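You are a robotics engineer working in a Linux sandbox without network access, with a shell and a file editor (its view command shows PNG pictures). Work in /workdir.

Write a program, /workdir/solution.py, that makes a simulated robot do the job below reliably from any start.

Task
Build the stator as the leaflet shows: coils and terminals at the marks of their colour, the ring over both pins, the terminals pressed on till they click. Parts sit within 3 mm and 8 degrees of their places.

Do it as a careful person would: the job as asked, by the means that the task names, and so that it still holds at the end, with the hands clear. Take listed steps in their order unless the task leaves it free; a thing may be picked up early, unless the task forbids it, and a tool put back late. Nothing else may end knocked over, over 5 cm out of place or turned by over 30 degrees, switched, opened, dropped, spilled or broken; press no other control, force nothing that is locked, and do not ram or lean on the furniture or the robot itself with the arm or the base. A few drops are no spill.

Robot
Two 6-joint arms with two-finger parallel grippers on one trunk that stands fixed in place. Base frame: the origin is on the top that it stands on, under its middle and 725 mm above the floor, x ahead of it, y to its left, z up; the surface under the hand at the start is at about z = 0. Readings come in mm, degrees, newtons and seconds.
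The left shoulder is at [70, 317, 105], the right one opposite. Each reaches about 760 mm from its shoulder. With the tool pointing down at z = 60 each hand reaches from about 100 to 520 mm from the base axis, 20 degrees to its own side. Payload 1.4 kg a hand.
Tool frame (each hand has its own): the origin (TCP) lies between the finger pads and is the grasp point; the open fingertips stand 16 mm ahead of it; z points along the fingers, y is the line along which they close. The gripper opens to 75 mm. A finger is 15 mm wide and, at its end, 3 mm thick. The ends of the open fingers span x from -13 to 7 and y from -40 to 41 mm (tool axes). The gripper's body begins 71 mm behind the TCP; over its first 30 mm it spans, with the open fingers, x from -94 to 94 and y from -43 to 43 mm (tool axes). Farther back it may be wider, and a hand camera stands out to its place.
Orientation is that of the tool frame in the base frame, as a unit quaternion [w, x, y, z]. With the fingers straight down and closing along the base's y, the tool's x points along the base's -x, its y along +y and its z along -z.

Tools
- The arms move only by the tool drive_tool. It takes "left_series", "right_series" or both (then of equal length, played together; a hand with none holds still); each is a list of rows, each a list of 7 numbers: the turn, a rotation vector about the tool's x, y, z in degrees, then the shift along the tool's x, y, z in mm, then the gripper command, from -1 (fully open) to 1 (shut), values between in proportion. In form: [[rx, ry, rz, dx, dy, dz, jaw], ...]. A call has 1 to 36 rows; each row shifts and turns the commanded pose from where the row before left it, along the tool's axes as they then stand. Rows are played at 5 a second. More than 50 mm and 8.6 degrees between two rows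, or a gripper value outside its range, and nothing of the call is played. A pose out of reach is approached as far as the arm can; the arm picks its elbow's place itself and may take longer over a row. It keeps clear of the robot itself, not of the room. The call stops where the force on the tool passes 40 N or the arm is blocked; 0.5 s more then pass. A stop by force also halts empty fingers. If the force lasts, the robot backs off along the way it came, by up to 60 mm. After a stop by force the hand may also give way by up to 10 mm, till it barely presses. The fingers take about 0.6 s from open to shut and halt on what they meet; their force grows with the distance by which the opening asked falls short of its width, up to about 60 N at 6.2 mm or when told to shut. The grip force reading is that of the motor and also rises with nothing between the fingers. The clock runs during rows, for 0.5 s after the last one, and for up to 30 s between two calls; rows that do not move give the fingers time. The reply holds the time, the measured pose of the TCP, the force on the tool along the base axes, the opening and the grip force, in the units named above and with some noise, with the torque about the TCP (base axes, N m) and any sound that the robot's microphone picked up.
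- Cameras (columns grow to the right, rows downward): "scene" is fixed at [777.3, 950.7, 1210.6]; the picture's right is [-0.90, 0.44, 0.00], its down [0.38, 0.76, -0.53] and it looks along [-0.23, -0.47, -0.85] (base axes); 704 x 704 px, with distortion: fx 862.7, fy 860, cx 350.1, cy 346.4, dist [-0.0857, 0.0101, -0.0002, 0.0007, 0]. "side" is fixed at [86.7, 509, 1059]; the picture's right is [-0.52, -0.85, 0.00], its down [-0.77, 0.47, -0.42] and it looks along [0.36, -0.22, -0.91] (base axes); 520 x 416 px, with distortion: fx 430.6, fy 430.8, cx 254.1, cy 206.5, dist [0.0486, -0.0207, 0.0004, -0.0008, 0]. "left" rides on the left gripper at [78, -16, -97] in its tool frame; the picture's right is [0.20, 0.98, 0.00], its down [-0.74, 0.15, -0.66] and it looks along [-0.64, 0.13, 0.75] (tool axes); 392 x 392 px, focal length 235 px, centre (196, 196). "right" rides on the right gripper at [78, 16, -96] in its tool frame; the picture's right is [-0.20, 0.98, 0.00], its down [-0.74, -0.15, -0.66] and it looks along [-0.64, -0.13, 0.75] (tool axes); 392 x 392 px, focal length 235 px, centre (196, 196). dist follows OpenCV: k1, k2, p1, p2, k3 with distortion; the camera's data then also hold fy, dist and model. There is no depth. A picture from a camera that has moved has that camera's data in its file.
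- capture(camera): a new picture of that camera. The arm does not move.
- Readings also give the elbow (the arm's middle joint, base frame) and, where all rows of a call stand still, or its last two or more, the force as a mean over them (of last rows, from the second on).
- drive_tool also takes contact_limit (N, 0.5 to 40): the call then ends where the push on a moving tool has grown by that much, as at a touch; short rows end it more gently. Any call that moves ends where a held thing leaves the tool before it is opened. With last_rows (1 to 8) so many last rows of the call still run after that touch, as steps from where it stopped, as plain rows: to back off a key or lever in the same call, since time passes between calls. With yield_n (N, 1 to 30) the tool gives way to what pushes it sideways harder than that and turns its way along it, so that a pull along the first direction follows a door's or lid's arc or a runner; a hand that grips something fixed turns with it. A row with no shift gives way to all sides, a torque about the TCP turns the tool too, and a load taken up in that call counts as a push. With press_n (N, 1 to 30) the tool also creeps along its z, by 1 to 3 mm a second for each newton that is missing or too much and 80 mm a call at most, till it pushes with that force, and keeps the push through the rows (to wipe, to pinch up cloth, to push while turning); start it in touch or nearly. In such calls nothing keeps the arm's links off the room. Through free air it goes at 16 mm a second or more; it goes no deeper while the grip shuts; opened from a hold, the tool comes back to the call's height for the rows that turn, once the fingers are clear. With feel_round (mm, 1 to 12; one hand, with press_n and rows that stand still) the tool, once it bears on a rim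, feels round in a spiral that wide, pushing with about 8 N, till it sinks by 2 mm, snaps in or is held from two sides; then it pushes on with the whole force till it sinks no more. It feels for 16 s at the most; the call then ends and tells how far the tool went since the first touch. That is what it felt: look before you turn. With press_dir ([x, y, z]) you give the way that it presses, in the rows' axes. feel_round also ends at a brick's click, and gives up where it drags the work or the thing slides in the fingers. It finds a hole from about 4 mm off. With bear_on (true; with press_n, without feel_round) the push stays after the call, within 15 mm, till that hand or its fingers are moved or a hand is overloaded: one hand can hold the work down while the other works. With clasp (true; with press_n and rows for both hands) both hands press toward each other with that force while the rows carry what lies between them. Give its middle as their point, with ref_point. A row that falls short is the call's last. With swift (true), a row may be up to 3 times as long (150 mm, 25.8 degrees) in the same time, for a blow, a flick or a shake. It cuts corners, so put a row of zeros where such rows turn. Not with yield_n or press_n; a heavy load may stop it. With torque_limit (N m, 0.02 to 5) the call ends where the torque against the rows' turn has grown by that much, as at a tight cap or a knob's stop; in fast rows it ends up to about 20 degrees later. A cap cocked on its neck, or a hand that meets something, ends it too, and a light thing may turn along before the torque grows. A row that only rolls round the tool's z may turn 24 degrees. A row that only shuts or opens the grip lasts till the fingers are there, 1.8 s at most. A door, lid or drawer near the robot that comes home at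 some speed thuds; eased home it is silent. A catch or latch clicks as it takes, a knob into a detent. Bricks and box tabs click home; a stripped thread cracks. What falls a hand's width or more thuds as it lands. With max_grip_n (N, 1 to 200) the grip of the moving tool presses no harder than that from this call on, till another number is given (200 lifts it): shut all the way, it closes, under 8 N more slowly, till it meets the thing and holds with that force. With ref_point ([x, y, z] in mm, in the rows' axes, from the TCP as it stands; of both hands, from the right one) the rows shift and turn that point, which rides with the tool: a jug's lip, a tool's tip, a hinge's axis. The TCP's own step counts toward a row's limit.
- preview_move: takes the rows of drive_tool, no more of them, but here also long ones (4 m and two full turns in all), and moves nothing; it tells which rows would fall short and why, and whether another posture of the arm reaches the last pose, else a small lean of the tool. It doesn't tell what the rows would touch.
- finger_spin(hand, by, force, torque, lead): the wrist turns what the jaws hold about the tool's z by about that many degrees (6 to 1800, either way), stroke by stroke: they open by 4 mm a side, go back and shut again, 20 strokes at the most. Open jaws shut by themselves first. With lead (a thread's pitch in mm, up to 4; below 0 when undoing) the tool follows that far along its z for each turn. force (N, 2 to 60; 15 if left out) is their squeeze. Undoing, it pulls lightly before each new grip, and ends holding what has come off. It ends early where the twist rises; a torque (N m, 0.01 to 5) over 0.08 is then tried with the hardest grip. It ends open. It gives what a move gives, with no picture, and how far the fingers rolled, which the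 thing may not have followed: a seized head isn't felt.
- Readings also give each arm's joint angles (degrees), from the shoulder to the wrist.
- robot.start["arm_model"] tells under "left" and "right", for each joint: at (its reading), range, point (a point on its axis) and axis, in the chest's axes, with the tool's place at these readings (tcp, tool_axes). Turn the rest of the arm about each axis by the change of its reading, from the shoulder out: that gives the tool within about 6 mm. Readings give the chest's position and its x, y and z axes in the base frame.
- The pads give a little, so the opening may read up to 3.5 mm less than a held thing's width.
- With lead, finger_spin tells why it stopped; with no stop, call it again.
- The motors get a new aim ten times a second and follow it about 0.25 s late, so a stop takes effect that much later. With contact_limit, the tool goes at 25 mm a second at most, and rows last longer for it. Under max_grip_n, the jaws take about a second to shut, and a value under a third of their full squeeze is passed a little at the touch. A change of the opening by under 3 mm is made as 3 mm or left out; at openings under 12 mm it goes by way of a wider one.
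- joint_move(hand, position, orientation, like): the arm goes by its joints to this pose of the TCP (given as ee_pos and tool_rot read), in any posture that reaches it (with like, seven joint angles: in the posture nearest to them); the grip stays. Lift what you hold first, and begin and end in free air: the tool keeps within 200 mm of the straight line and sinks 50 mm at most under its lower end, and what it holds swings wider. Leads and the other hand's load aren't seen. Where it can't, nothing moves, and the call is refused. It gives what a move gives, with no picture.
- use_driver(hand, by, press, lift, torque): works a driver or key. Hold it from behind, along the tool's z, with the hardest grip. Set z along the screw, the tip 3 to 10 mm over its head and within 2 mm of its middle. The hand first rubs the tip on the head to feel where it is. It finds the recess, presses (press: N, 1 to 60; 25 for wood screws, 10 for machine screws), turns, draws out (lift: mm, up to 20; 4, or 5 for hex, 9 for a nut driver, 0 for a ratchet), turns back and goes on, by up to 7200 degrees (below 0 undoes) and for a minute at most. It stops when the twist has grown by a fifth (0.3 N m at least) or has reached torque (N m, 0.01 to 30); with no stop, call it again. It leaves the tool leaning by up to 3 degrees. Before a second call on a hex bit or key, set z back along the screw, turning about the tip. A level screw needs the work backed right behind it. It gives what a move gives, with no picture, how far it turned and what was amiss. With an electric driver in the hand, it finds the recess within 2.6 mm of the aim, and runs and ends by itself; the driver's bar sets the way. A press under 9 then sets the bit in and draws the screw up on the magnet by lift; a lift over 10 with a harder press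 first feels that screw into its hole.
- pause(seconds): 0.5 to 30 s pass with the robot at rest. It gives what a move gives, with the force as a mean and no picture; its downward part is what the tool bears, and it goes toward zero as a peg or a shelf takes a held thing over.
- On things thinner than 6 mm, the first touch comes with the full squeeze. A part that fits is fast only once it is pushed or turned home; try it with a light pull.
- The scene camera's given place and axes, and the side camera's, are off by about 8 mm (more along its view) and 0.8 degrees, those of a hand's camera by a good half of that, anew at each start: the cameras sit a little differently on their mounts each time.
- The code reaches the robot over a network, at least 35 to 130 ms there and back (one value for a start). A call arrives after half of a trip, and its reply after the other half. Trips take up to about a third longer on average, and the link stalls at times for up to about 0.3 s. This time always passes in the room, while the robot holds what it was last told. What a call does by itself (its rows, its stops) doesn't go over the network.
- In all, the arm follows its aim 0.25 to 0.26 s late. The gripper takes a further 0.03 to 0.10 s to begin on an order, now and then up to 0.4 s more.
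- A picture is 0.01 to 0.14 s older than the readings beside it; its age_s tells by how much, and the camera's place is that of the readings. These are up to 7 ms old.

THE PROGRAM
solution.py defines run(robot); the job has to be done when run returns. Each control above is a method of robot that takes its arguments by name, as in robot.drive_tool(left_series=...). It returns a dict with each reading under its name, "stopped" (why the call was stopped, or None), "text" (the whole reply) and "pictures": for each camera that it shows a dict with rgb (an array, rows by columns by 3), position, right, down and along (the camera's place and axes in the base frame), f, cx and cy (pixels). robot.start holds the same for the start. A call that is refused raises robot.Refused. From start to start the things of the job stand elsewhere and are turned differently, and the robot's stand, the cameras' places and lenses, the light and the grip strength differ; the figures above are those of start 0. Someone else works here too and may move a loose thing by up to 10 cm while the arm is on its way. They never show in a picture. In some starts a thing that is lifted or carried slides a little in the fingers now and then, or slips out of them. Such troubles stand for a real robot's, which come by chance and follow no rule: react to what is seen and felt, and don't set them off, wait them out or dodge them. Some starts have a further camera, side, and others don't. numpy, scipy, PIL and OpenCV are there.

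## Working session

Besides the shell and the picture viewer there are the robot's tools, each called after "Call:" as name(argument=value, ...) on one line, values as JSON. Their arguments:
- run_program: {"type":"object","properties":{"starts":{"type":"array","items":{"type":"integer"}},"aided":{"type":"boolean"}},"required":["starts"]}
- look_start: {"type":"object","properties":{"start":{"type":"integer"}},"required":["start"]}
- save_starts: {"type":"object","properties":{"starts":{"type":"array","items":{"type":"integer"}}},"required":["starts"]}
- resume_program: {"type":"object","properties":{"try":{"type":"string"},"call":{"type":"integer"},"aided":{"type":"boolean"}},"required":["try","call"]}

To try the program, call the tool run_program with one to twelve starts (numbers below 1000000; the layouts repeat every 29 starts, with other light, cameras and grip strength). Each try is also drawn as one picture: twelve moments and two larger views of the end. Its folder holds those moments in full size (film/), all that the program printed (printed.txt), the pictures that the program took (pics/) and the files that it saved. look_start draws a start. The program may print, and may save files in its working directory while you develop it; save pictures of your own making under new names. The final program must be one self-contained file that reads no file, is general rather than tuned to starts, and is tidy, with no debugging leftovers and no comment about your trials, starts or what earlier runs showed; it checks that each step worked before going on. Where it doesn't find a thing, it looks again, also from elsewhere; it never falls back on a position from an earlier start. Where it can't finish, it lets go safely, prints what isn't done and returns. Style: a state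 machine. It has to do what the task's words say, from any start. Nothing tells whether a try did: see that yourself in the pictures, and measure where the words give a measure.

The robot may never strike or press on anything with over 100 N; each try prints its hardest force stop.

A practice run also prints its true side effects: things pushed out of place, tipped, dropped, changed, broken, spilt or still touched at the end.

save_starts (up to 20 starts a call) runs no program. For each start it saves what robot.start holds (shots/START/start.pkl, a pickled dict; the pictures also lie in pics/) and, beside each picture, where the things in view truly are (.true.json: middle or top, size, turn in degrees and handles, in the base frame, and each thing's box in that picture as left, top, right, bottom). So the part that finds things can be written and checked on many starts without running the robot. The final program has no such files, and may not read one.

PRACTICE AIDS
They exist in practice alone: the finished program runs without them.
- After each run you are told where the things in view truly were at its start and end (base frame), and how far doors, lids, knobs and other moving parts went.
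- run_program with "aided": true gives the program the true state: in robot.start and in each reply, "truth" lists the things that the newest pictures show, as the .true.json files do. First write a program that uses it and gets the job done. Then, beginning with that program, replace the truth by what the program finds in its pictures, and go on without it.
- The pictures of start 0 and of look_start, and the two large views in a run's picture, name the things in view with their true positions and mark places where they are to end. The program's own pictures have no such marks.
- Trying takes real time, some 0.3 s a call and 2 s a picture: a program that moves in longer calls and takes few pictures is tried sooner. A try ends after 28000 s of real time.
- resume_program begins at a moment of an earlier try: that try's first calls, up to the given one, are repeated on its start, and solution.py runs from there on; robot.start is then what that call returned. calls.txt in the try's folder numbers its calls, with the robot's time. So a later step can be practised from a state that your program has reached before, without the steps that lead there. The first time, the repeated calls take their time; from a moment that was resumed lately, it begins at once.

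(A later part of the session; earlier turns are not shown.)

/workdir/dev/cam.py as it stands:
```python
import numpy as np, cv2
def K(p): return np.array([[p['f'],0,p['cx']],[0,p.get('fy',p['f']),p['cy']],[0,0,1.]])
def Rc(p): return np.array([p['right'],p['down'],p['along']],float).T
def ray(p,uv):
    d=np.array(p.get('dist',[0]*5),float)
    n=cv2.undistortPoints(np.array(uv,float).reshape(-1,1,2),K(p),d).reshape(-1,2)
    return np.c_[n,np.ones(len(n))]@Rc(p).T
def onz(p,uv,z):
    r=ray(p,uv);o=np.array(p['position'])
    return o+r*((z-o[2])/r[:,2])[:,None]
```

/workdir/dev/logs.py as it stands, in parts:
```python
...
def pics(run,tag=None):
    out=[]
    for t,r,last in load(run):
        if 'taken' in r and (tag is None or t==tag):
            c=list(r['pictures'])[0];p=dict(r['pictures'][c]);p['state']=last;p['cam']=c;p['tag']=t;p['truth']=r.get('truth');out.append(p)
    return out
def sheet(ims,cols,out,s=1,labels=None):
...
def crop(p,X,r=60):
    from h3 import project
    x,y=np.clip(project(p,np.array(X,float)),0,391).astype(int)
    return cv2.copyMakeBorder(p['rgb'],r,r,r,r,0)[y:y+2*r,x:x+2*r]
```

```bash
cd /workdir; cat src/a_geometry.py src/b_shape.py src/d_view.py
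```

```text
"""Builds the stator: twelve coils into the housing, the ring over its pins, three terminals onto the ring.

Lengths are in mm and angles in degrees. A pose is a 4 x 4 matrix, in the base frame unless said otherwise.
"""
import itertools
from functools import cached_property, lru_cache

import cv2
import numpy as np
from scipy.optimize import least_squares
from scipy.spatial import ConvexHull
from scipy.spatial.transform import Rotation

# ---------------------------------------------------------------------------------------------- geometry

X, Y, Z = np.eye(3)
norm = np.linalg.norm


def turn(vector):
    """The pose that turns by a rotation vector."""
    pose = np.eye(4)
    pose[:3, :3] = cv2.Rodrigues(np.radians(np.asarray(vector, float)))[0]
    return pose


def shift(vector):
    pose = np.eye(4)
    pose[:3, 3] = vector
    return pose


def inverse(pose):
    result = np.eye(4)
    result[:3, :3] = pose[:3, :3].T
    result[:3, 3] = -pose[:3, 3] @ pose[:3, :3]
    return result


def apply(pose, points):
    return np.asarray(points, float) @ pose[:3, :3].T + pose[:3, 3]


def rotation_vector(pose):
    return Rotation.from_matrix(pose[:3, :3]).as_rotvec(degrees=True)


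def nudge(pose, step):
    """Shifts a pose by step[:3] and turns it about its own origin by step[3:], both in the outer axes."""
    result = turn(step[3:]) @ pose
    result[:3, 3] = pose[:3, 3] + step[:3]
    return result


def difference(pose, origin):
    """The step that nudges origin into pose."""
    return np.r_[pose[:3, 3] - origin[:3, 3], rotation_vector(pose @ inverse(origin))]


def between(start, end, share):
    return nudge(start, share * difference(end, start))


def raised(pose, height):
    return shift(height * Z) @ pose


def bearing(vector):
    return np.degrees(np.arctan2(vector[1], vector[0]))


def polar(radius, angle, z=0.0):
    return np.array([radius * np.cos(np.radians(angle)), radius * np.sin(np.radians(angle)), z])


def angle_between(a, b):
    return np.degrees(np.arccos(np.clip(a @ b / norm(a) / norm(b), -1, 1)))


def wrap(angle):
    return (angle + 180) % 360 - 180


def ramp(value, zero, one):
    return np.clip((value - zero) / (one - zero), 0, 1)


def grid(*axes):
    return np.stack(np.meshgrid(*axes), -1).astype(float)
# ---------------------------------------------------------------------------------------------- shapes

RED, YELLOW, BLUE, COPPER, STEEL, WHITE, DARK, BRASS, NOTHING = range(9)
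COLOURS = {RED: "red", YELLOW: "yellow", BLUE: "blue"}


class Shape:
    """A rigid body made of convex blocks, each given by its corners and its material."""

    def __init__(self, blocks, spacing=1.5):
        self.blocks = [(np.asarray(corners, float), material) for corners, material in blocks]
        self.spacing = spacing
        self.materials = np.array([material for _, material in blocks])
        self.corners = np.vstack([corners for corners, _ in self.blocks])
        self.hulls = [ConvexHull(corners) for corners, _ in self.blocks]
        faces = [np.unique(hull.equations.round(4) + 0.0, axis=0) for hull in self.hulls]
        most = max(map(len, faces))
        self.planes = np.array([np.resize(planes, (most, 4)) for planes in faces], np.float32)
        self.middles = np.array([(corners.min(0) + corners.max(0)) / 2 for corners, _ in self.blocks])
        self.radii = np.array([norm(corners - middle, axis=1).max() for (corners, _), middle in zip(self.blocks, self.middles)])

    @cached_property
    def edges(self):
        """Points along the edges that lie in no other block, with the edge's direction and its faces' normals."""
        rows = []
        for (corners, _), hull in zip(self.blocks, self.hulls):
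            for face, neighbours in enumerate(hull.neighbors):
                for opposite, other in enumerate(neighbours):
                    normals = hull.equations[[face, other], :3]
                    if other > face and normals[0] @ normals[1] < 0.9999:
                        a, b = corners[np.delete(hull.simplices[face], opposite)]
                        count = max(1, round(norm(b - a) / self.spacing))
                        rows += [[a + (b - a) * (k + 0.5) / count, (b - a) / norm(b - a), *normals] for k in range(count)]
        rows = np.array(rows)
        return rows[self.distance(rows[:, 0]) > -0.05]

    def distance(self, points):
        """How far the points lie outside the body at least; below zero inside it."""
        heights = points.astype(np.float32) @ self.planes[..., :3].reshape(-1, 3).T + self.planes[..., 3].ravel()
        return heights.reshape(len(points), *self.planes.shape[:2]).max(2).min(1)

    def cast(self, origin, rays):
        """Range, material and normal where each unit ray first meets the body."""
        ranges, materials, normals = np.full(len(rays), np.inf), np.full(len(rays), NOTHING), np.zeros((len(rays), 3))
        offsets = self.middles - origin
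        ray, block = np.nonzero(rays @ offsets.T > np.sqrt(np.maximum((offsets ** 2).sum(1) - self.radii ** 2, 0)))
        planes = self.planes[block]
        slope = np.einsum("nfk,nk->nf", planes[..., :3], rays[ray].astype(np.float32))
        slope[slope == 0] = 1e-9
        crossing = -(self.planes[..., :3] @ origin + self.planes[..., 3]).astype(np.float32)[block] / slope
        entries = np.where(slope < 0, crossing, -np.inf)
        entry = entries.max(1)
        hits = np.flatnonzero((entry > 0) & (entry < np.where(slope > 0, crossing, np.inf).min(1)))
        hits = hits[np.argsort(-entry[hits])]
        ranges[ray[hits]] = entry[hits]
        materials[ray[hits]] = self.materials[block[hits]]
        normals[ray[hits]] = planes[hits, entries[hits].argmax(1), :3]
        return ranges, materials, normals


def prism(outline, low, high):
    return [[x, y, z] for x, y in outline for z in (low, high)]


def box(x0, x1, y0, y1, z0, z1):
    return prism(itertools.product((x0, x1), (y0, y1)), z0, z1)


def mirrored(outline):
    """An outline together with its mirror image in y; points on the axis are kept once."""
    return [*outline, *((x, -y) for x, y in outline if y)]


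def cylinder(radius, low, high, centre=(0, 0), sides=16):
    return prism([polar(radius, 360 * k / sides)[:2] + centre[:2] for k in range(sides)], low, high)


def annulus(inner, outer, low, high, material, sides=36):
    angles = np.linspace(0, 360, sides + 1)
    return [(prism([polar(radius, angle)[:2] for radius in (inner, outer) for angle in pair], low, high), material)
            for pair in zip(angles, angles[1:])]
# ---------------------------------------------------------------------------------------------- pictures


class View:
    """A picture with its camera's pose, and the bodies known to stand in it as (shape, pose) pairs."""

    def __init__(self, picture, pose=None, bodies=()):
        self.rgb = np.asarray(picture["rgb"], np.float32)
        self.focal = np.array([picture["f"], picture.get("fy", picture["f"])])
        self.centre = np.array([picture["cx"], picture["cy"]]) - 0.5
        self.dist = np.array(picture.get("dist", np.zeros(5)), float)
        self.pose = stated_pose(picture) if pose is None else pose
        self.bodies = list(bodies)

    def project(self, points):
        local = apply(inverse(self.pose), points)
        flat = local[..., :2] / np.maximum(local[..., 2:], 1)
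        square = np.minimum((flat ** 2).sum(-1, keepdims=True), 2)
        pixels = flat * (1 + square * (self.dist[0] + square * self.dist[1])) * self.focal + self.centre
        return np.where(local[..., 2:] > 1, pixels, -1e4)

    def rays(self, pixels):
        bent = flat = (np.asarray(pixels, float) - self.centre) / self.focal
        for _ in range(4 * self.dist.any()):
            square = (flat ** 2).sum(-1, keepdims=True)
            flat = bent / (1 + square * (self.dist[0] + square * self.dist[1]))
        rays = np.concatenate([flat, np.ones_like(flat[..., :1])], -1) @ self.pose[:3, :3].T
        return rays / norm(rays, axis=-1, keepdims=True)

    def at_height(self, pixels, z):
        rays = self.rays(pixels)
        return self.pose[:3, 3] + rays * (z - self.pose[2, 3]) / np.minimum(rays[..., 2:], -1e-3)

    def inside(self, pixels, margin=0):
        return ((pixels >= margin) & (pixels <= np.array(self.rgb.shape[1::-1]) - 1 - margin)).all(-1)

    def cast(self, shape, pose, pixels):
        back = inverse(pose)
        return shape.cast(apply(back, self.pose[:3, 3]), self.rays(pixels) @ back[:3, :3].T)

    def free_range(self, pixels):
        """How far each pixel sees before a known body is in the way."""
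        return np.min([np.full(len(pixels), np.inf), *(self.cast(*body, pixels)[0] for body in self.bodies)], 0)

    @cached_property
    def likeness(self):
        """For each pixel and material, from 0 to 1, how much it looks like that material."""
        hue, _, value = np.moveaxis(cv2.cvtColor(cv2.GaussianBlur(self.rgb, (0, 0), 0.5), cv2.COLOR_RGB2HSV), -1, 0)
        colour = (value - cv2.GaussianBlur(self.rgb, (0, 0), 0.5).min(-1)) / (value + 12)

        def hues(middle, half, soft):
            return ramp(abs(wrap(hue - middle)), half + soft, half)

        grey = ramp(colour, 0.36, 0.22)
        return np.stack([hues(-2, 11, 6) * ramp(colour, 0.22, 0.38), hues(50, 9, 6) * ramp(colour, 0.26, 0.42),
                         hues(222, 14, 10) * ramp(colour, 0.18, 0.34), hues(26, 12, 6) * ramp(colour, 0.25, 0.4),
                         grey, grey, grey * ramp(value, 170, 110), hues(42, 18, 10) * ramp(colour, 0.1, 0.25),
                         np.ones_like(hue)], -1).astype(np.float32)


def stated_pose(picture):
    pose = shift(picture["position"])
    pose[:3, :3] = Rotation.from_matrix(np.transpose([picture["right"], picture["down"], picture["along"]])).as_matrix()
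    return pose


def sample(image, pixels):
    pixels = np.asarray(pixels, np.float32)
    return cv2.remap(image, pixels[..., 0], pixels[..., 1], cv2.INTER_LINEAR)


def visible_edges(view, shape, pose):
    """The edge points of a shape that the view shows: place, pixel, normal in the picture, material on either side."""
    points, directions, first, second = np.moveaxis(shape.edges, 1, 0)
    eye = apply(inverse(pose), view.pose[:3, 3])
    facing = [((eye - points) * normals).sum(1) > 0 for normals in (first, second)]
    keep = (facing[0] != facing[1]) | (facing[0] & ((first * second).sum(1) < 0.8))
    points, directions = points[keep], directions[keep]
    pixels = view.project(apply(pose, points))
    along = view.project(apply(pose, points + 0.1 * directions)) - pixels
    length = norm(along, axis=1) / 0.1
    keep = view.inside(pixels, 4) & (length > 0.1)
    points, pixels, length = points[keep], pixels[keep], length[keep]
    normals = along[keep][:, ::-1] * [-10, 10] / length[:, None]
    ranges = norm(points - eye, axis=1)
    slack = 0.02 * ranges
    sides = [view.cast(shape, pose, pixels + side * 0.4 * normals) for side in (-1, 1)]
    (range0, material0, normal0), (range1, material1, normal1) = sides
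    nearest = np.minimum(range0, range1)
    keep = (abs(nearest - ranges) < slack) & ((material0 != material1) | ((normal0 * normal1).sum(1) < 0.8))
    for side in (-2, 2):
        keep[keep] = view.free_range((pixels + side * normals)[keep]) > (ranges - slack)[keep]
    return points[keep], pixels[keep], normals[keep], np.c_[material0, material1][keep], (length * shape.spacing)[keep]


def measure_edges(view, shape, pose, reach):
    """Finds the picture's edge within reach pixels of each visible edge point: point, normal, place on it, weight."""
    points, pixels, normals, materials, lengths = visible_edges(view, shape, pose)
    keep = ~np.isin(materials, (COPPER, BRASS)).any(1)
    points, pixels, normals, materials, lengths = (item[keep] for item in (points, pixels, normals, materials, lengths))
    if not len(points):
        return points, normals, np.zeros(0), np.zeros(0), 0.0
    steps = np.arange(-reach - 1.5, reach + 1.6, 0.5)
    line = pixels[:, None] + steps[:, None] * normals[:, None]
    sideways = 0.8 * normals[:, None, ::-1] * [-1, 1]
    profile = sum(sample(view.rgb, line + side * sideways) for side in (-1, 0, 1)) / 3
    slope = norm(profile[:, 2:] - profile[:, :-2], axis=-1)[:, 1:-1]
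    looks = np.concatenate([sample(np.ascontiguousarray(view.likeness[..., k:k + 3]), line) for k in (0, 3, 6)], -1)
    index = np.arange(len(points))
    before, after = looks[index, :-6, materials[:, 0]], looks[index, 6:, materials[:, 1]]
    agreement = (0.1 + before) * (0.1 + after)
    for side, (own, beyond) in enumerate(((0, np.s_[6:]), (1, np.s_[:-6]))):
        coloured = (materials[:, own] <= BLUE) & (materials[:, 1 - side] != materials[:, own])
        agreement[coloured] *= 1.1 - 0.8 * looks[index, beyond, materials[:, own]][coloured]
    peaks = (slope[:, 1:-1] >= slope[:, :-2]) & (slope[:, 1:-1] > slope[:, 2:])
    contrast = slope[:, 1:-1] / (profile[:, 3:-3].mean(-1) + 30)
    quality = peaks * agreement * contrast ** 2 / (contrast ** 2 + 0.2 ** 2)
    best = (quality * np.exp(-0.5 * (steps[3:-3] / reach) ** 2)).argmax(1)
    low, middle, high = (slope[index, best + k] for k in range(3))
    offset = steps[3:-3][best] + 0.25 * np.clip((low - high) / np.minimum(low - 2 * middle + high, -1e-3), -1, 1)
    spans = np.minimum(lengths / 2, 1)
    return points, normals, (pixels * normals).sum(1) + offset, np.minimum(quality[index, best], 1) * spans, spans.sum()


def fit_pose(shots, pose, sigma, reaches=(5, 3, 2, 1.5), prior=None):
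    """Refines a pose by the edges in shots, which are (view, shape) pairs; sigma says how far it may lie from prior.

    Returns the pose, the share of the expected edges that were found on it, and their length in pixels.
    """
    prior = pose if prior is None else prior
    stiffness = np.diag(1 / np.asarray(sigma, float) ** 2)
    share = length = 0.0
    for reach in reaches:
        found = [(view, *measure_edges(view, shape, pose, reach)) for view, shape in shots]
        expected = sum(item[-1] for item in found)
        if expected < 5:
            return pose, 0.0, 0.0
        for scale in reach * np.array([0.7, 0.4, 0.3, 0.3]):
            matrix, pull, length = stiffness.copy(), stiffness @ difference(prior, pose), 0.0
            for view, points, normals, places, weights, _ in found:
                world = apply(pose, points)
                local = apply(inverse(view.pose), world)
                errors = places - (view.project(world) * normals).sum(1)
                scaled = normals * view.focal / local[:, 2:]
                gradient = np.c_[scaled, -(scaled * local[:, :2]).sum(1) / local[:, 2]] @ view.pose[:3, :3].T
                jacobian = np.c_[gradient, np.radians(np.cross(world - pose[:3, 3], gradient))]
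                trust = weights / (1 + (errors / scale) ** 2) ** 2 / max(0.7, scale) ** 2
                matrix += jacobian.T @ (jacobian * trust[:, None])
                pull += jacobian.T @ (trust * errors)
                length += weights @ np.exp(-0.5 * (errors / 0.7) ** 2)
            pose = nudge(pose, np.linalg.solve(matrix, pull))
        share = length / expected
    return pose, share, 2 * length
```

```bash
cd /workdir; cat dev/kin0.py dev/logs.py dev/truth.py dev/viz.py dev/f1.py dev/S.py dev/build.py
```

```text
import numpy as np, pickle, time, os
from scipy.spatial.transform import Rotation as Rot
np.set_printoptions(suppress=True,precision=2,linewidth=200)
def rot(axis,deg):
    c,s=np.cos(np.radians(deg)),np.sin(np.radians(deg))
    return np.array({'x':[[1,0,0],[0,c,-s],[0,s,c]],'y':[[c,0,s],[0,1,0],[-s,0,c]],'z':[[c,-s,0],[s,c,0],[0,0,1]]}[axis],float)
def qR(q): return Rot.from_quat([q[1],q[2],q[3],q[0]]).as_matrix()
def rv(R): return Rot.from_matrix(R).as_rotvec(degrees=True)
def ev(v): return Rot.from_rotvec(v,degrees=True).as_matrix()
FLIP=np.diag([-1.,1,-1]);TCP=np.array([44,0,166.3])
LO=np.array([-148,-88,2,-88,-88,-118.]);HI=np.array([148,118,175,88,88,118.])
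def base(h): return np.array([60,300. if h=='left' else -300.,105])
def joints(r,h):
    q=r[h+'_joint angles'];s=1 if h=='left' else -1
    return np.array([-s*q[0],q[1],q[3],q[4],s*(q[5]-90),s*q[6]])
def fk(q,h):
    R1=rot('z',q[0]);R2=R1@rot('y',q[1]);R3=R1@rot('y',q[1]+q[2]-90);R4=R1@rot('y',q[1]+q[2]+q[3]-180)
    W=base(h)+R1@[20,0,0]+R2@[0,0,264]+R3@[245,0,60]+R4@[0,0,-74]
    R=R4@rot('x',q[4])@rot('z',q[5])@FLIP
    return W+R@TCP,R
def ik(p,R,h):
    W=p-R@TCP-base(h);t=np.degrees(np.arctan2(W[1],W[0]));R1=rot('z',t)
    ph,b,g=Rot.from_matrix(R1.T@R@FLIP).as_euler('YXZ',degrees=True)
    J=R1.T@W-rot('y',ph)@[0,0,-74]-[20,0,0]
    L=np.hypot(245,60);d=np.hypot(J[0],J[2])
    c=(d*d-264**2-L*L)/(2*264*L)
    if abs(c)>1: return None
    e=np.degrees(np.arccos(c))
    q2=np.degrees(np.arctan2(J[0],J[2])-np.arctan2(L*np.sin(np.radians(e)),264+L*c))
    q3=e+np.degrees(np.arctan2(60,245))
    q=np.array([t,q2,q3,ph+180-q2-q3,b,g])
    return q
def ok(q,m=2): return q is not None and (q>LO+m).all() and (q<HI-m).all()
def down(yaw,pitch=0.,roll=0.): return rot('z',yaw)@FLIP@rot('y',pitch)@rot('x',roll)
class A:
    def __init__(s,robot,hand,log=None):
        s.r=robot;s.h=hand;s.last=robot.start;s.log=log if log is not None else [('start',robot.start,None)];s.jaw=-1.
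        s.p,s.R=s.pose();s.verbose=True
    def pose(s): return np.array(s.last[s.h+'_ee_pos']),qR(s.last[s.h+'_tool_rot'])
    def play(s,poses,tag='',hold=0,**kw):
        rows=[]
        for p,R in poses:
            rows.append([*rv(s.R.T@R),*(s.R.T@(p-s.p)),s.jaw]);s.p,s.R=np.array(p,float),R
        rows+=[[0,0,0,0,0,0,s.jaw]]*hold
        for i in range(0,len(rows),36):
            s.last=s.r.drive_tool(**{s.h+'_series':[[float(x) for x in r] for r in rows[i:i+36]]},**kw)
            if s.last['stopped']: break
        pm,Rm=s.pose();r=s.last
        extra=[l for l in r['text'].split('\n') if not l.startswith(('time_s','left_','right_','chest')) and 'joints allow' not in l]
        if s.verbose or extra: print(tag,'n',len(rows),'cmd',s.p.round(1),'err',(pm-s.p).round(1),rv(Rm@s.R.T).round(1),'F',r[s.h+'_ft_force'],'w',r[s.h+'_width'],r[s.h+'_grasp_force'],'t',r['time_s'],extra)
        s.log.append((tag,r,(s.p,s.R,s.h)))
        if r['stopped']: s.p,s.R=pm,Rm
        return r
    def go(s,p,R,jaw=None,mm=35,deg=8,**kw):
        if jaw is not None: s.jaw=jaw
        p=np.array(p,float);v=rv(s.R.T@R)
        assert ok(ik(p,R,s.h),0),ik(p,R,s.h)
        n=int(max(1,np.ceil(np.linalg.norm(p-s.p)/mm),np.ceil(np.linalg.norm(v)/deg)))
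        return s.play([(s.p+(p-s.p)*k/n,s.R@ev(v*k/n)) for k in range(1,n+1)],**kw)
    def goj(s,p,R,jaw=None,**kw):
        if jaw is not None: s.jaw=jaw
        p=np.array(p,float)
        q0=ik(s.p,s.R,s.h);q1=ik(p,R,s.h);assert ok(q1,0),q1
        n=1
        while True:
            P=[fk(q0+(q1-q0)*k/n,s.h) for k in range(n+1)]
            if all(np.linalg.norm(a[0]-b[0])<40 and np.linalg.norm(rv(a[1].T@b[1]))<8.4 for a,b in zip(P,P[1:])): break
            n+=1
        return s.play(P[1:],**kw)
    def cap(s,cam=None,tag=''):
        r=s.r.capture(camera=cam or s.h);s.log.append((tag,r,s.last));return r
    def save(s,name='log.pkl'): pickle.dump(s.log,open(name,'wb'))
import pickle,glob,numpy as np,cv2
def load(run):
    return pickle.load(open(glob.glob(f'/workdir/runs/{run}/log.pkl')[0],'rb'))
def pics(run,tag=None):
    out=[]
    for t,r,last in load(run):
        if 'taken' in r and (tag is None or t==tag):
            c=list(r['pictures'])[0];p=dict(r['pictures'][c]);p['state']=last;p['cam']=c;p['tag']=t;p['truth']=r.get('truth');out.append(p)
    return out
def sheet(ims,cols,out,s=1,labels=None):
    o=[]
    for i,im in enumerate(ims):
        im=cv2.resize(np.ascontiguousarray(im[...,::-1]),None,fx=s,fy=s,interpolation=cv2.INTER_CUBIC if s>1 else cv2.INTER_AREA)
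        cv2.putText(im,str(i if labels is None else labels[i]),(3,im.shape[0]-5),0,0.5,(0,255,255),1);o.append(im)
    H=max(i.shape[0] for i in o);W=max(i.shape[1] for i in o)
    o=[cv2.copyMakeBorder(i,0,H-i.shape[0],0,W-i.shape[1],0) for i in o]
    while len(o)%cols: o.append(o[0]*0)
    cv2.imwrite(out,np.vstack([np.hstack(o[i:i+cols]) for i in range(0,len(o),cols)]))
def crop(p,X,r=60):
    from h3 import project
    x,y=np.clip(project(p,np.array(X,float)),0,391).astype(int)
    return cv2.copyMakeBorder(p['rgb'],r,r,r,r,0)[y:y+2*r,x:x+2*r]
import json,glob,pickle,numpy as np
def things(i):
    T={}
    for f in glob.glob(f'/workdir/shots/{i}/pics/*.true.json'):
        for t in json.load(open(f))['things']:
            T[(t['name'],tuple(t['centre']))]=t
    return [T[k] for k in sorted(T)]
def start(i): return pickle.load(open(f'/workdir/shots/{i}/start.pkl','rb'))
from S import *
def overlay(view,items,s=4,r=None,centre=None):
    im=cv2.resize(np.clip((view.rgb/255)**0.8*255,0,255).astype(np.uint8),None,fx=s,fy=s,interpolation=cv2.INTER_CUBIC)
    for shape,pose in items:
        _,px,*_=visible_edges(view,shape,pose)
        for u in px: cv2.circle(im,tuple(((u+.5)*s*4-2).astype(int)),3,(0,255,255),-1,cv2.LINE_AA,2)
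    if r:
        c=view.project(items[0][1][:3,3] if centre is None else centre);x,y=(np.clip(c,0,391)*s).astype(int);R=int(r*s)
        im=cv2.copyMakeBorder(im,R,R,R,R,0)[y:y+2*R,x:x+2*R]
    return im
def fitdims(make,d0,shots,free,sigma,rounds=(3,2,2,1.5,1.5),wprior=0.3,verbose=True):
    """shots: list of dict(views=[(view,arg)],pose,prior); make(dims,arg)->blocks"""
    d=dict(d0)
    for reach in rounds:
        H=np.diag(np.full(len(free),wprior**2));g=H@np.array([d0[k]-d[k] for k in free]);tot=[]
        cache={}
        def get(arg):
            if arg not in cache:
                sh=Shape(make(d,arg));dv=[]
                for k in free:
                    e=dict(d);e[k]+=0.01;dv.append([(np.array(b[0],float)-a[0])/0.01 for a,b in zip(sh.blocks,make(e,arg))])
                # per-edge-sample derivative
                P=[];D=[]
                for bi,((c,_),hull) in enumerate(zip(sh.blocks,sh.hulls)):
                    for face,nb in enumerate(hull.neighbors):
                        for opp,other in enumerate(nb):
                            n=hull.equations[[face,other],:3]
                            if other>face and n[0]@n[1]<0.9999:
                                i,j=np.delete(hull.simplices[face],opp);cnt=max(1,round(norm(c[j]-c[i])/sh.spacing))
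                                for k in range(cnt):
                                    t=(k+.5)/cnt;P.append(c[i]+(c[j]-c[i])*t);D.append([v[bi][i]*(1-t)+v[bi][j]*t for v in dv])
                from scipy.spatial import cKDTree
                cache[arg]=(sh,cKDTree(P),np.array(D))
            return cache[arg]
        for s in shots:
            s['pose'],share,L=fit_pose([(v,get(a)[0]) for v,a in s['views']],s['pose'],s.get('sigma',sigma),(reach,),s['prior']);s['share']=share
            if share<0.25: continue
            n=6+len(free);M=np.zeros((n,n));b=np.zeros(n);M[:6,:6]=np.diag(1/np.array(s.get('sigma',sigma),float)**2);b[:6]=M[:6,:6]@difference(s['prior'],s['pose']);pose=s['pose']
            for view,a in s['views']:
                sh,tree,D=get(a);pts,nm,pl,w,_=measure_edges(view,sh,pose,reach)
                if not len(pts): continue
                W=apply(pose,pts);l=apply(inverse(view.pose),W);e=pl-(view.project(W)*nm).sum(1);sc=nm*view.focal/l[:,2:]
                gr=np.c_[sc,-(sc*l[:,:2]).sum(1)/l[:,2]]@view.pose[:3,:3].T
                J=np.c_[gr,np.radians(np.cross(W-pose[:3,3],gr)),np.einsum('nfk,nk->nf',D[tree.query(pts)[1]],gr@pose[:3,:3])]
                t=w/(1+(e/(reach*.5))**2)**2/0.5;M+=J.T@(J*t[:,None]);b+=J.T@(t*e)
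            K=M[6:,:6]@np.linalg.inv(M[:6,:6]);H+=M[6:,6:]-K@M[:6,6:];g+=b[6:]-K@b[:6];tot.append(share)
        x=np.linalg.solve(H,g)*1.3
        for k,v in zip(free,x): d[k]+=v
    sd=np.sqrt(np.diag(np.linalg.inv(H)))
    if verbose: print(len(tot),'/',len(shots),'share %.2f'%np.mean(tot),' '.join('%s=%.2f(%.2f)'%(k,d[k],s) for k,s in zip(free,sd)))
    return d
from viz import *
from logs import pics,sheet
import truth,pickle,kin0
def tool(r,h):
    T=shift(r[h+'_ee_pos']);T[:3,:3]=kin0.qR(r[h+'_tool_rot']);return T
def finger(d,w):
    lv=[(d['z0'],d['f0'],d['b0'],d['i0'],d['o0']),(d['z1'],d['f1'],d['b1'],d['i1'],d['o1']),(d['z2'],d['f2'],d['b2'],d['i2'],d['o2']),(d['z3'],d['f3'],d['b3'],d['i3'],d['o3'])]
    B=[]
    for s in (1,-1):
        L=[[[x,s*(w/2+y),z] for x in (f,b) for y in (i,o)] for z,f,b,i,o in lv]
        B+=[(a+b,DARK) for a,b in zip(L,L[1:])]
    return B
D0=dict(z0=16,f0=5,b0=-5,i0=0,o0=2.5,z1=-3,f1=5.5,b1=-21,i1=.6,o1=7,z2=-25,f2=6,b2=-40,i2=1.3,o2=16,z3=-45,f3=7,b3=-65,i3=2,o3=25)
BODY=Shape([(box(-90,12,-70,70,-120,-48),DARK)])
class ToolView(View):
    def free_range(self,px): return np.where(px[:,1]>255,0,np.inf)
def shots():
    S=[]
    for run in ('005_start11','005_start0','006_start0','006_start7','007_start3'):
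        P=pics(run,'fingers');h=P[0]['cam'];P+=pics(run,'house')[3::4]
        C=inverse(tool(P[0]['state'],h))@stated_pose(P[0])
        S.append(dict(views=[(ToolView(p,C),round(p['state'][h+'_width'],1)) for p in P],pose=np.eye(4),prior=np.eye(4),name=run))
    for i in list(range(29))+[29,30,34,46]:
        s=truth.start(i)
        for h in ('left','right'):
            p=s['pictures'][h];S.append(dict(views=[(ToolView(p,inverse(tool(s,h))@stated_pose(p)),round(s[h+'_width'],1))],pose=np.eye(4),prior=np.eye(4),name=f'{i}{h[0]}'))
    return S
def coarse(views,make):
    best=None
    data=[]
    for v,w in views:
        pts,px,nm,mat,_=visible_edges(v,make(w),np.eye(4));k=(mat==NOTHING).any(1);nm=nm*np.where(mat[:,:1]==DARK,1,-1)
        g=cv2.GaussianBlur(np.log(v.rgb.max(-1)+20),(0,0),2.);G=np.dstack([cv2.Sobel(g,-1,1,0),cv2.Sobel(g,-1,0,1)])/8
        data.append((v,pts[k][::2],nm[k][::2],G))
    o=grid(np.arange(-14,14.1,1.5),np.arange(-14,14.1,1.5),np.arange(-14,14.1,2)).reshape(-1,3)@views[0][0].pose[:3,:3].T
    sc=sum(np.clip((sample(G,v.project(pts+o[:,None]))*nm).sum(-1),-.03,.08).mean(1) for v,pts,nm,G in data)
    return shift(o[sc.argmax()])
if __name__=='__main__':
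    S=shots();mk=lru_cache(None)(lambda w:Shape(finger(D0,w)))
    for s in S:
        s['pose']=coarse(s['views'],mk)
    sig=[5,5,5,.5,.5,.5]
    free=[k for k in D0 if k not in('z0','i0','z2','z3')]
    d=fitdims(finger,D0,S,free,sig,(6,6,4,4,3,3,2,2,1.5,1.5,1.5))
    P=np.array([difference(s['pose'],np.eye(4)) for s in S]);print(P[:5],np.mean(P,0),np.std(P,0),np.array([s['share'] for s in S]))
    pickle.dump((d,[(s['name'],s['pose']) for s in S]),open('f1.pkl','wb'))
    sheet([overlay(v,[(Shape(finger(d,w)),S[k]['pose'])],2)[250:620] for k,j in ((0,0),(0,2),(4,3),(4,5),(1,2),(1,5)) for v,w in [S[k]['views'][j]]],2,'../v/a.png')
import glob as _g
for _f in sorted(_g.glob('/workdir/src/*.py')): exec(compile(open(_f).read(),_f,'exec'))
np.set_printoptions(suppress=True,precision=2,linewidth=200)
import glob,sys
def text(): return '\n\n'.join(open(f).read().rstrip()+'\n' for f in sorted(glob.glob('/workdir/src/*.py')))
if __name__=='__main__': open('/workdir/solution.py','w').write(text())
```

View /workdir/v/a.png

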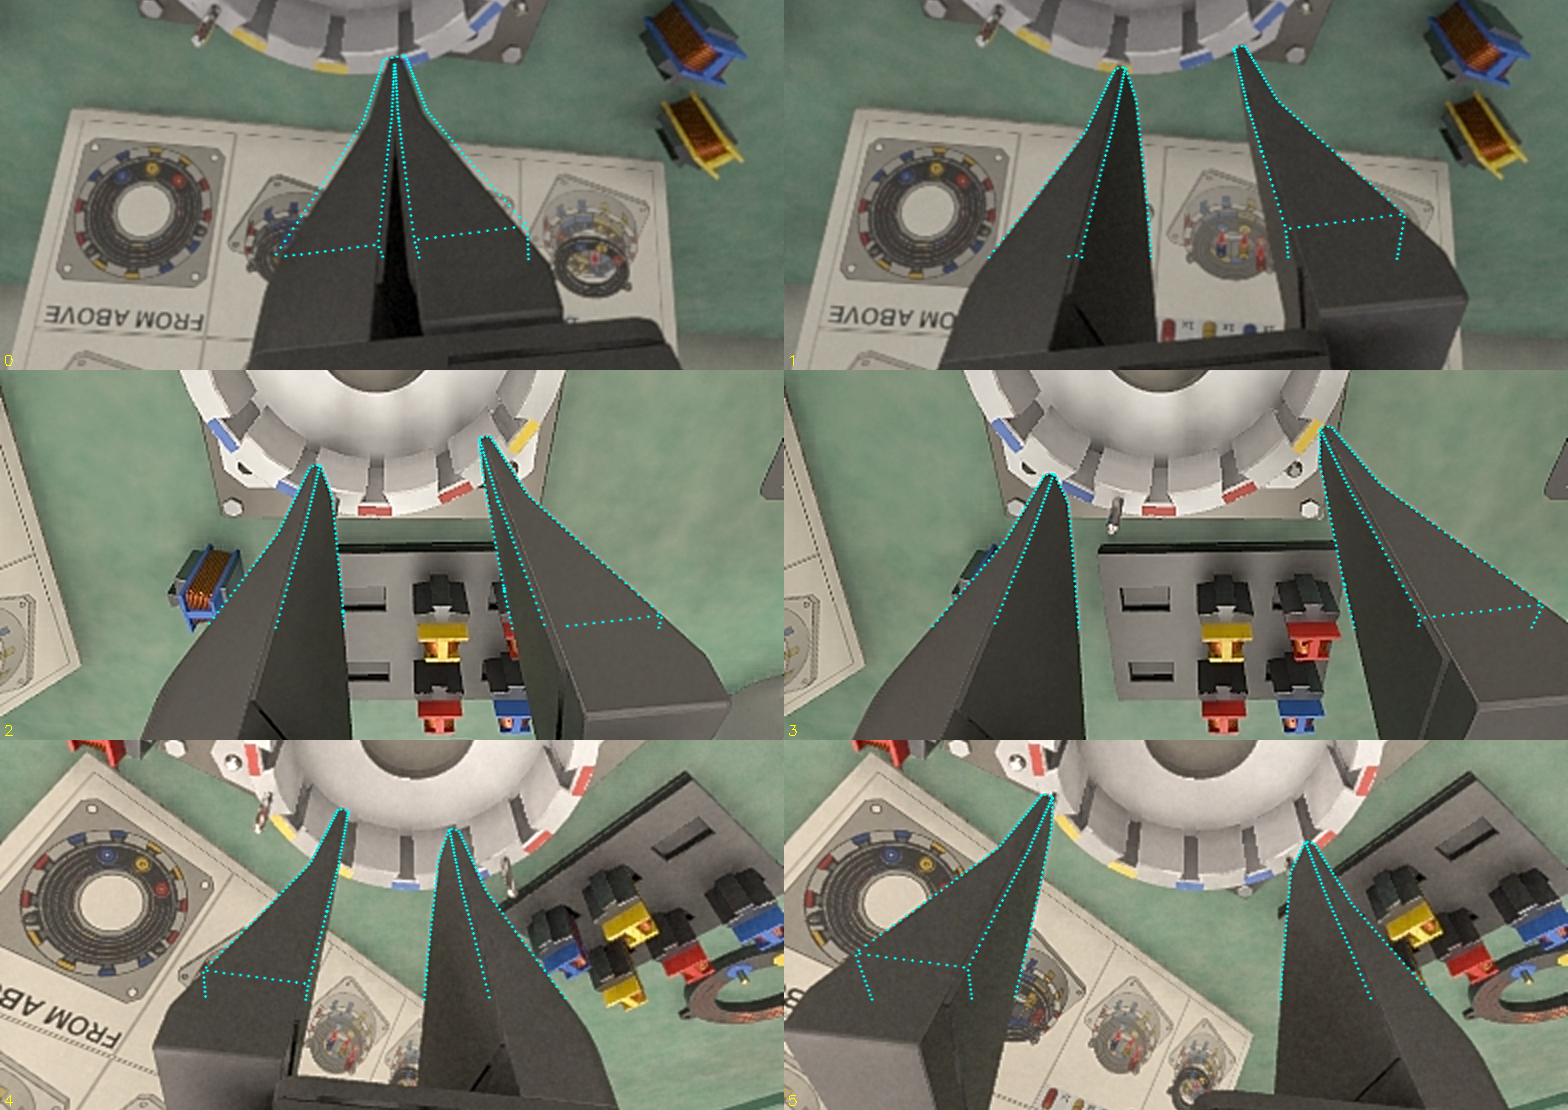

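View /workdir/start0/pics/000_scene.png

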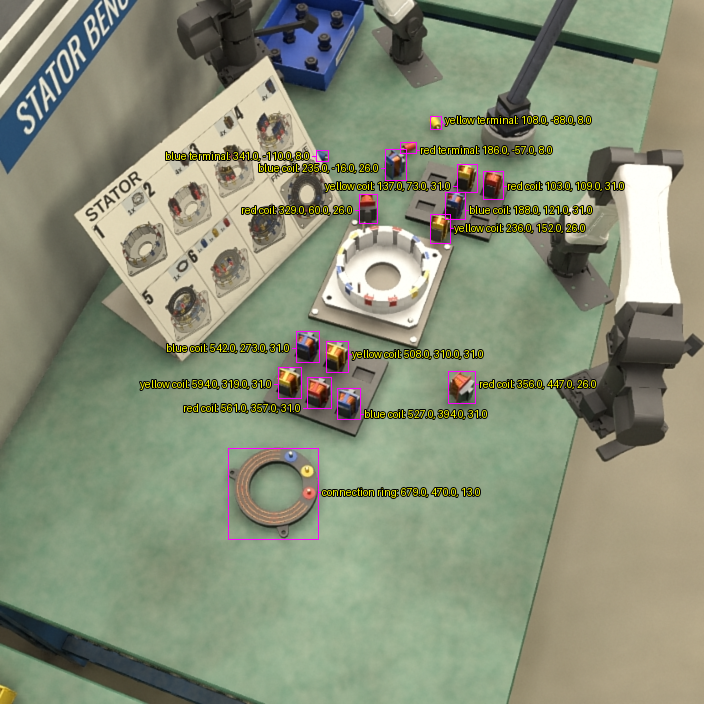

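```bash
cd /workdir; cat dev/h1.py dev/h2.py dev/h3.py dev/explib.py; cat solution.py | head -80
```

```text
import sys;sys.path.insert(0,'/workdir/dev')
from logs import *
from kin0 import *
from cam import *
from scipy.optimize import least_squares
def masks(rgb):
    hsv=cv2.cvtColor(rgb,cv2.COLOR_RGB2HSV_FULL).astype(float);h=hsv[...,0]*360/256;s=hsv[...,1]/255;v=hsv[...,2]
    return [((h<14)|(h>345))&(s>0.38)&(v>50),(h>38)&(h<60)&(s>0.42)&(v>60),(h>205)&(h<240)&(s>0.3)&(v>50)]
def blobs(rgb):
    o=[]
    for c,m in enumerate(masks(rgb)):
        n,l,st,ce=cv2.connectedComponentsWithStats(m.astype(np.uint8))
        for i in range(1,n):
            x,y,w,h,a=st[i]
            if a>25 and x>0 and y>0 and x+w<392 and y+h<392: o.append((c,*ce[i],a))
    return np.array(o)
def proj(p,X,R,o):
    Y=(X-o)@R;return Y[:,:2]/Y[:,2:]*p['f']+[p['cx']-0.5,p['cy']-0.5]
if __name__=='__main__':
  out={}
  for run,H in (('005_start11',(283,-225)),('005_start0',(338,190))):
    P=pics(run,'house');res=[]
    # initial: ring search in the plane
    yaw=None
    for k,p in enumerate(P):
        B=blobs(p['rgb']);W=onz(p,B[:,1:3],58)[:,:2]
        best=(-1,)
        pat=np.array([0,0,1,1,2,2]*2)
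        for sgn in ((1,-1) if yaw is None else (yaw[1],)):
          for a in (np.arange(0,180,2.) if yaw is None else yaw[0]+np.arange(-6,7,2.)):
            ang=np.radians(a+sgn*30*np.arange(12));M=72*np.c_[np.cos(ang),np.sin(ang)]
            for i in range(len(B)):
                for j in np.where(pat==B[i,0])[0]:
                    c=W[i]-M[j]
                    if np.hypot(*(c-H))>40: continue
                    d=np.linalg.norm(W[:,None]-c-M,axis=2)+100*(B[:,:1]!=pat)
                    sc=np.exp(-d.min(0)**2/50).sum()
                    if sc>best[0]: best=(sc,a,sgn,c,d)
        if best[0]<3: continue
        _,a,sgn,c,d=best
        if yaw is None: yaw=(a,sgn);print('yaw',yaw,c)
        ang=np.radians(yaw[0]+sgn*30*np.arange(12));M=np.c_[72*np.cos(ang),72*np.sin(ang),np.zeros(12)]
        R0=rot('z',yaw[0]-a)@Rc(p);o0=rot('z',yaw[0]-a)@(np.array(p['position'])-[*c,58])
        x=np.zeros(6)
        for thr in (14,6,3,2):
            U=proj(p,M,R0@ev(x[:3]),o0+x[3:]);d=np.linalg.norm(B[:,None,1:3]-U,axis=2)+100*(B[:,:1]!=pat)
            J=np.where(d.min(0)<thr)[0];I=d.argmin(0)[J]
            if len(J)<5: break
            r=least_squares(lambda x:np.r_[(proj(p,M[J],R0@ev(x[:3]),o0+x[3:])-B[I,1:3]).ravel(),x*0.01],x,loss='soft_l1',f_scale=0.3);x=r.x
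        if len(J)<6: continue
        res.append((k,R0@ev(x[:3]),o0+x[3:],len(J),np.sqrt(np.mean(r.fun[:-6]**2))))
        print(k,len(J),'%.2f'%res[-1][4],rv(res[-1][1]@Rc(p).T),np.array(p['position'])-res[-1][2],joints(p['state'],p['cam']))
    out[run]=(yaw,res)
  pickle.dump(out,open('/workdir/dev/h1.pkl','wb'))
import sys;sys.path.insert(0,'/workdir/dev')
from h1 import *
out=pickle.load(open('/workdir/dev/h1.pkl','rb'))
def frames(q,h):
    R1=rot('z',q[0]);R2=R1@rot('y',q[1]);R3=R1@rot('y',q[1]+q[2]-90);R4=R1@rot('y',q[1]+q[2]+q[3]-180)
    S=base(h)+R1@[20,0,0];E=S+R2@[0,0,264];J=E+R3@[245,0,60];W=J+R4@[0,0,-74]
    R=R4@rot('x',q[4])@rot('z',q[5])@FLIP
    return [base(h),S,E,J,W,W],[R1[:,2],R1[:,1],R1[:,1],R1[:,1],R4[:,0],-R[:,2]],W+R@TCP,R
def torques(q,h):
    P,Ax,p,R=frames(q,h)
    ms=[(1,1.5,(P[1]+P[2])/2),(2,1.0,(P[2]+P[3])/2),(3,0.45,(P[3]+P[4])/2),(4,0.4,P[4]),(5,0.7,P[4]+R@[5,0,70])]
    return np.array([sum(Ax[j]@np.cross(c-P[j],[0,0,-9.81*m]) for k,m,c in ms if k>=j) for j in range(6)])/1000
for run,(yaw,res) in out.items():
    P=pics(run,'house');h=P[0]['cam'];res=[r for r in res if r[3]>=8 and r[4]<0.3]
    Q=[];D=[]
    for k,*_ in res:
        s=P[k]['state'];q=ik(np.array(s[h+'_ee_pos']),qR(s[h+'_tool_rot']),h);Q.append(q)
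        D.append(np.sign(q-joints(P[k-1]['state'],h)))
    T=[torques(q,h) for q in Q]
    p0,R0=fk(Q[0],h);c0=R0.T@(P[res[0][0]]['position']-p0);C0=R0.T@Rc(P[res[0][0]])
    def f(x,use):
        e=[]
        for (k,R,o,n,_),q,d,t in zip(res,Q,D,T):
            p,Rt=fk(q+x[11:17]+use[0]*x[17:23]*t+use[1]*x[23:29]*d,h)
            Rcam=Rt@ev(x[8:11])@C0;oc=p+Rt@(c0+x[5:8])
            Rh=Rcam@R.T;ph=oc-Rh@o*(1+x[4]/100)
            e.append(np.r_[ph-x[:3],rv(Rh@rot('z',-x[3]))*2])
        return np.array(e)
    for use in ((0,0),(1,0),(0,1),(1,1)):
        x=np.zeros(29);x[:3]=P[res[0][0]]['position']-res[0][2]
        w=np.r_[0,0,0,0,.05,[.1]*3,[1]*3,[.2]*6,[.3]*6,[.3]*6]
        r=least_squares(lambda x:np.r_[f(x,use).ravel(),x*w],x);x=r.x
        print(run,use,len(res),'rms',np.sqrt((f(x,use)**2).mean(0)),'\n   H',x[:5],'eye',x[5:11],'off',x[11:17],'\n   k',x[17:23],'bl',x[23:29])
import sys;sys.path.insert(0,'/workdir/dev')
from cam import *
def project(p,X):
    Y=(X-np.array(p['position']))@Rc(p);z=np.maximum(Y[...,2],1);x=Y[...,0]/z;y=Y[...,1]/z
    if 'dist' in p:
        k1,k2,p1,p2,k3=p['dist'];r=np.minimum(x*x+y*y,2);g=1+r*(k1+r*(k2+r*k3));x,y=x*g+2*p1*x*y+p2*(r+2*x*x),y*g+p1*(r+2*y*y)+2*p2*x*y
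    return np.stack([x*p['f']+p['cx']-.5,y*p.get('fy',p['f'])+p['cy']-.5],-1)
def find(p,z=58,S=2.):
    xs=np.arange(-100,800,S);ys=np.arange(-700,700,S)
    X=np.stack([*np.meshgrid(xs,ys),np.full((len(ys),len(xs)),z)],-1)
    U=project(p,X).astype(np.float32)
    im=cv2.remap(p['rgb'],U[...,0],U[...,1],cv2.INTER_LINEAR).astype(np.float32)
    r,g,b=np.moveaxis(im,-1,0);v=im.max(-1)+20
    F=np.stack([(r-np.maximum(g,b))/v,(np.minimum(r,g)-b)/v,(b-np.maximum(r,g))/v*1.3],-1)
    white=np.clip((im.min(-1)/v-0.55)/0.15,0,1)*np.clip((im.min(-1)/np.percentile(p['rgb'].max(-1),70)-0.7)/.2,0,1)
    F=np.clip((F-cv2.medianBlur(((F+1)*127).astype(np.uint8),15)/127+1)/0.2,0,1).astype(np.float32)
    F=cv2.GaussianBlur(F,(0,0),1.2);white=cv2.GaussianBlur(white,(0,0),1.)
    m=45;H,W=white.shape
    def sh(A,a,R): dx,dy=int(round(R*np.cos(np.radians(a))/S)),int(round(R*np.sin(np.radians(a))/S));return A[m+dy:H-m+dy,m+dx:W-m+dx]
    out=[]
    for a in range(0,30,3):
        w=[sh(white,a+30*k+15,72) for k in range(12)]
        w=[(w[k]+w[k-1])/2 for k in range(12)]
        G=[[sh(F[...,c],a+30*k,75)*w[k] for c in range(3)] for k in range(12)]
        for sgn in (1,-1):
          for s in range(6):
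            sc=sum(G[(s+sgn*k)%12][k//2%3] for k in range(12))
            i=np.unravel_index(sc.argmax(),sc.shape);out.append((sc[i],xs[i[1]+m],ys[i[0]+m],(a+30*s)%180,sgn))
    out.sort(reverse=True);b=out[0]
    second=max([o[0] for o in out if np.hypot(o[1]-b[1],o[2]-b[2])>40],default=0)
    return b,second
if __name__=='__main__':
    from truth import *
    np.set_printoptions(suppress=True,precision=1)
    for i in range(29):
        s=start(i);print(i,*[(np.array(b),round(float(x),1)) for b,x in (find(s['pictures'][c]) for c in ('scene','side'))])
import numpy as np, pickle, time, os
from scipy.spatial.transform import Rotation as Rot
def qR(q): return Rot.from_quat([q[1],q[2],q[3],q[0]]).as_matrix()
def down(yaw,pitch=0.,roll=0.):
    return Rot.from_euler('z',yaw,degrees=True).as_matrix()@np.diag([-1.,1,-1])@Rot.from_euler('yx',[pitch,roll],degrees=True).as_matrix()
class A:
    def __init__(s,robot,hand):
        s.r=robot;s.h=hand;s.last=robot.start;s.log=[('start',robot.start)];s.jaw=-1.
        s.p,s.R=s.pose()
    def pose(s): return np.array(s.last[s.h+'_ee_pos']),qR(s.last[s.h+'_tool_rot'])
    def go(s,p,R,jaw=None,mm=35,deg=8,tag='',hold=0,**kw):
        if jaw is not None: s.jaw=jaw
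        p=np.array(p,float);p0,R0=s.p,s.R
        rv=Rot.from_matrix(R0.T@R).as_rotvec(degrees=True)
        n=int(max(1,np.ceil(np.linalg.norm(p-p0)/mm),np.ceil(np.linalg.norm(rv)/deg)))
        rows=[];Rk=R0
        for i in range(n):
            rows.append([*(rv/n),*(Rk.T@(p-p0)/n),s.jaw]);Rk=Rk@Rot.from_rotvec(rv/n,degrees=True).as_matrix()
        rows+=[[0,0,0,0,0,0,s.jaw]]*hold
        t=time.time()
        s.last=s.r.drive_tool(**{s.h+'_series':[[float(x) for x in r] for r in rows]},**kw)
        s.p,s.R=p,R
        pm,Rm=s.pose()
        print(tag,'n',n,'cmd',p.round(1),'err',(pm-p).round(1),Rot.from_matrix(Rm@R.T).as_rotvec(degrees=True).round(1),'F',s.last[s.h+'_ft_force'],'w',s.last[s.h+'_width'],s.last['stopped'],list(s.last['pictures']),'t',s.last['time_s'],'real %.1f'%(time.time()-t))
        s.log.append((tag,s.last));return s.last
    def cap(s,cam=None,tag=''):
        t=time.time()
        r=s.r.capture(camera=cam or s.h);s.log.append((tag,r));print('cap',tag,'real %.1f'%(time.time()-t),r.get('time_s'),list(r));return r
    def save(s,name='log.pkl'): pickle.dump(s.log,open(name,'wb'))
import sys;sys.path.insert(0,'/workdir/dev')
from kin0 import *
def run(robot):
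    a=A(robot,'right');l=A(robot,'left',a.log);a.verbose=l.verbose=False
    a.goj([250,-300,140],down(0));a.goj([250,-45,110],down(0))
    l.goj([280,200,150],down(-90,-30))
    l.goj([250,100,185],down(-90,-60))
    for y,w in ((0,-1),(0,1),(-45,0),(45,0),(90,0),(135,0),(150,-1)):
        a.goj([250,-45,110],down(y),jaw=w,hold=4);l.cap(tag='grip');l.log[-1][1]['other']=a.last
    a.save()
```

```bash
cd /workdir/dev; rm -f ../v/a.png; cat > t.py <<'E'
from viz import *
from logs import *
P=pics('006_start0','coil');Q=pics('007_start3','coil');L=pics('006_start7','lying')
print(len(P),len(Q),len(L))
ims=[crop(p,(356,447,26),55) for p in P]+[crop(p,(151,-456,26),55) for p in Q]+[crop(p,(52,-509,16),55) for p in L]
sheet(ims,7,'../v/a.png',2)
E
python3 t.py
```

```text
20 20 20
```

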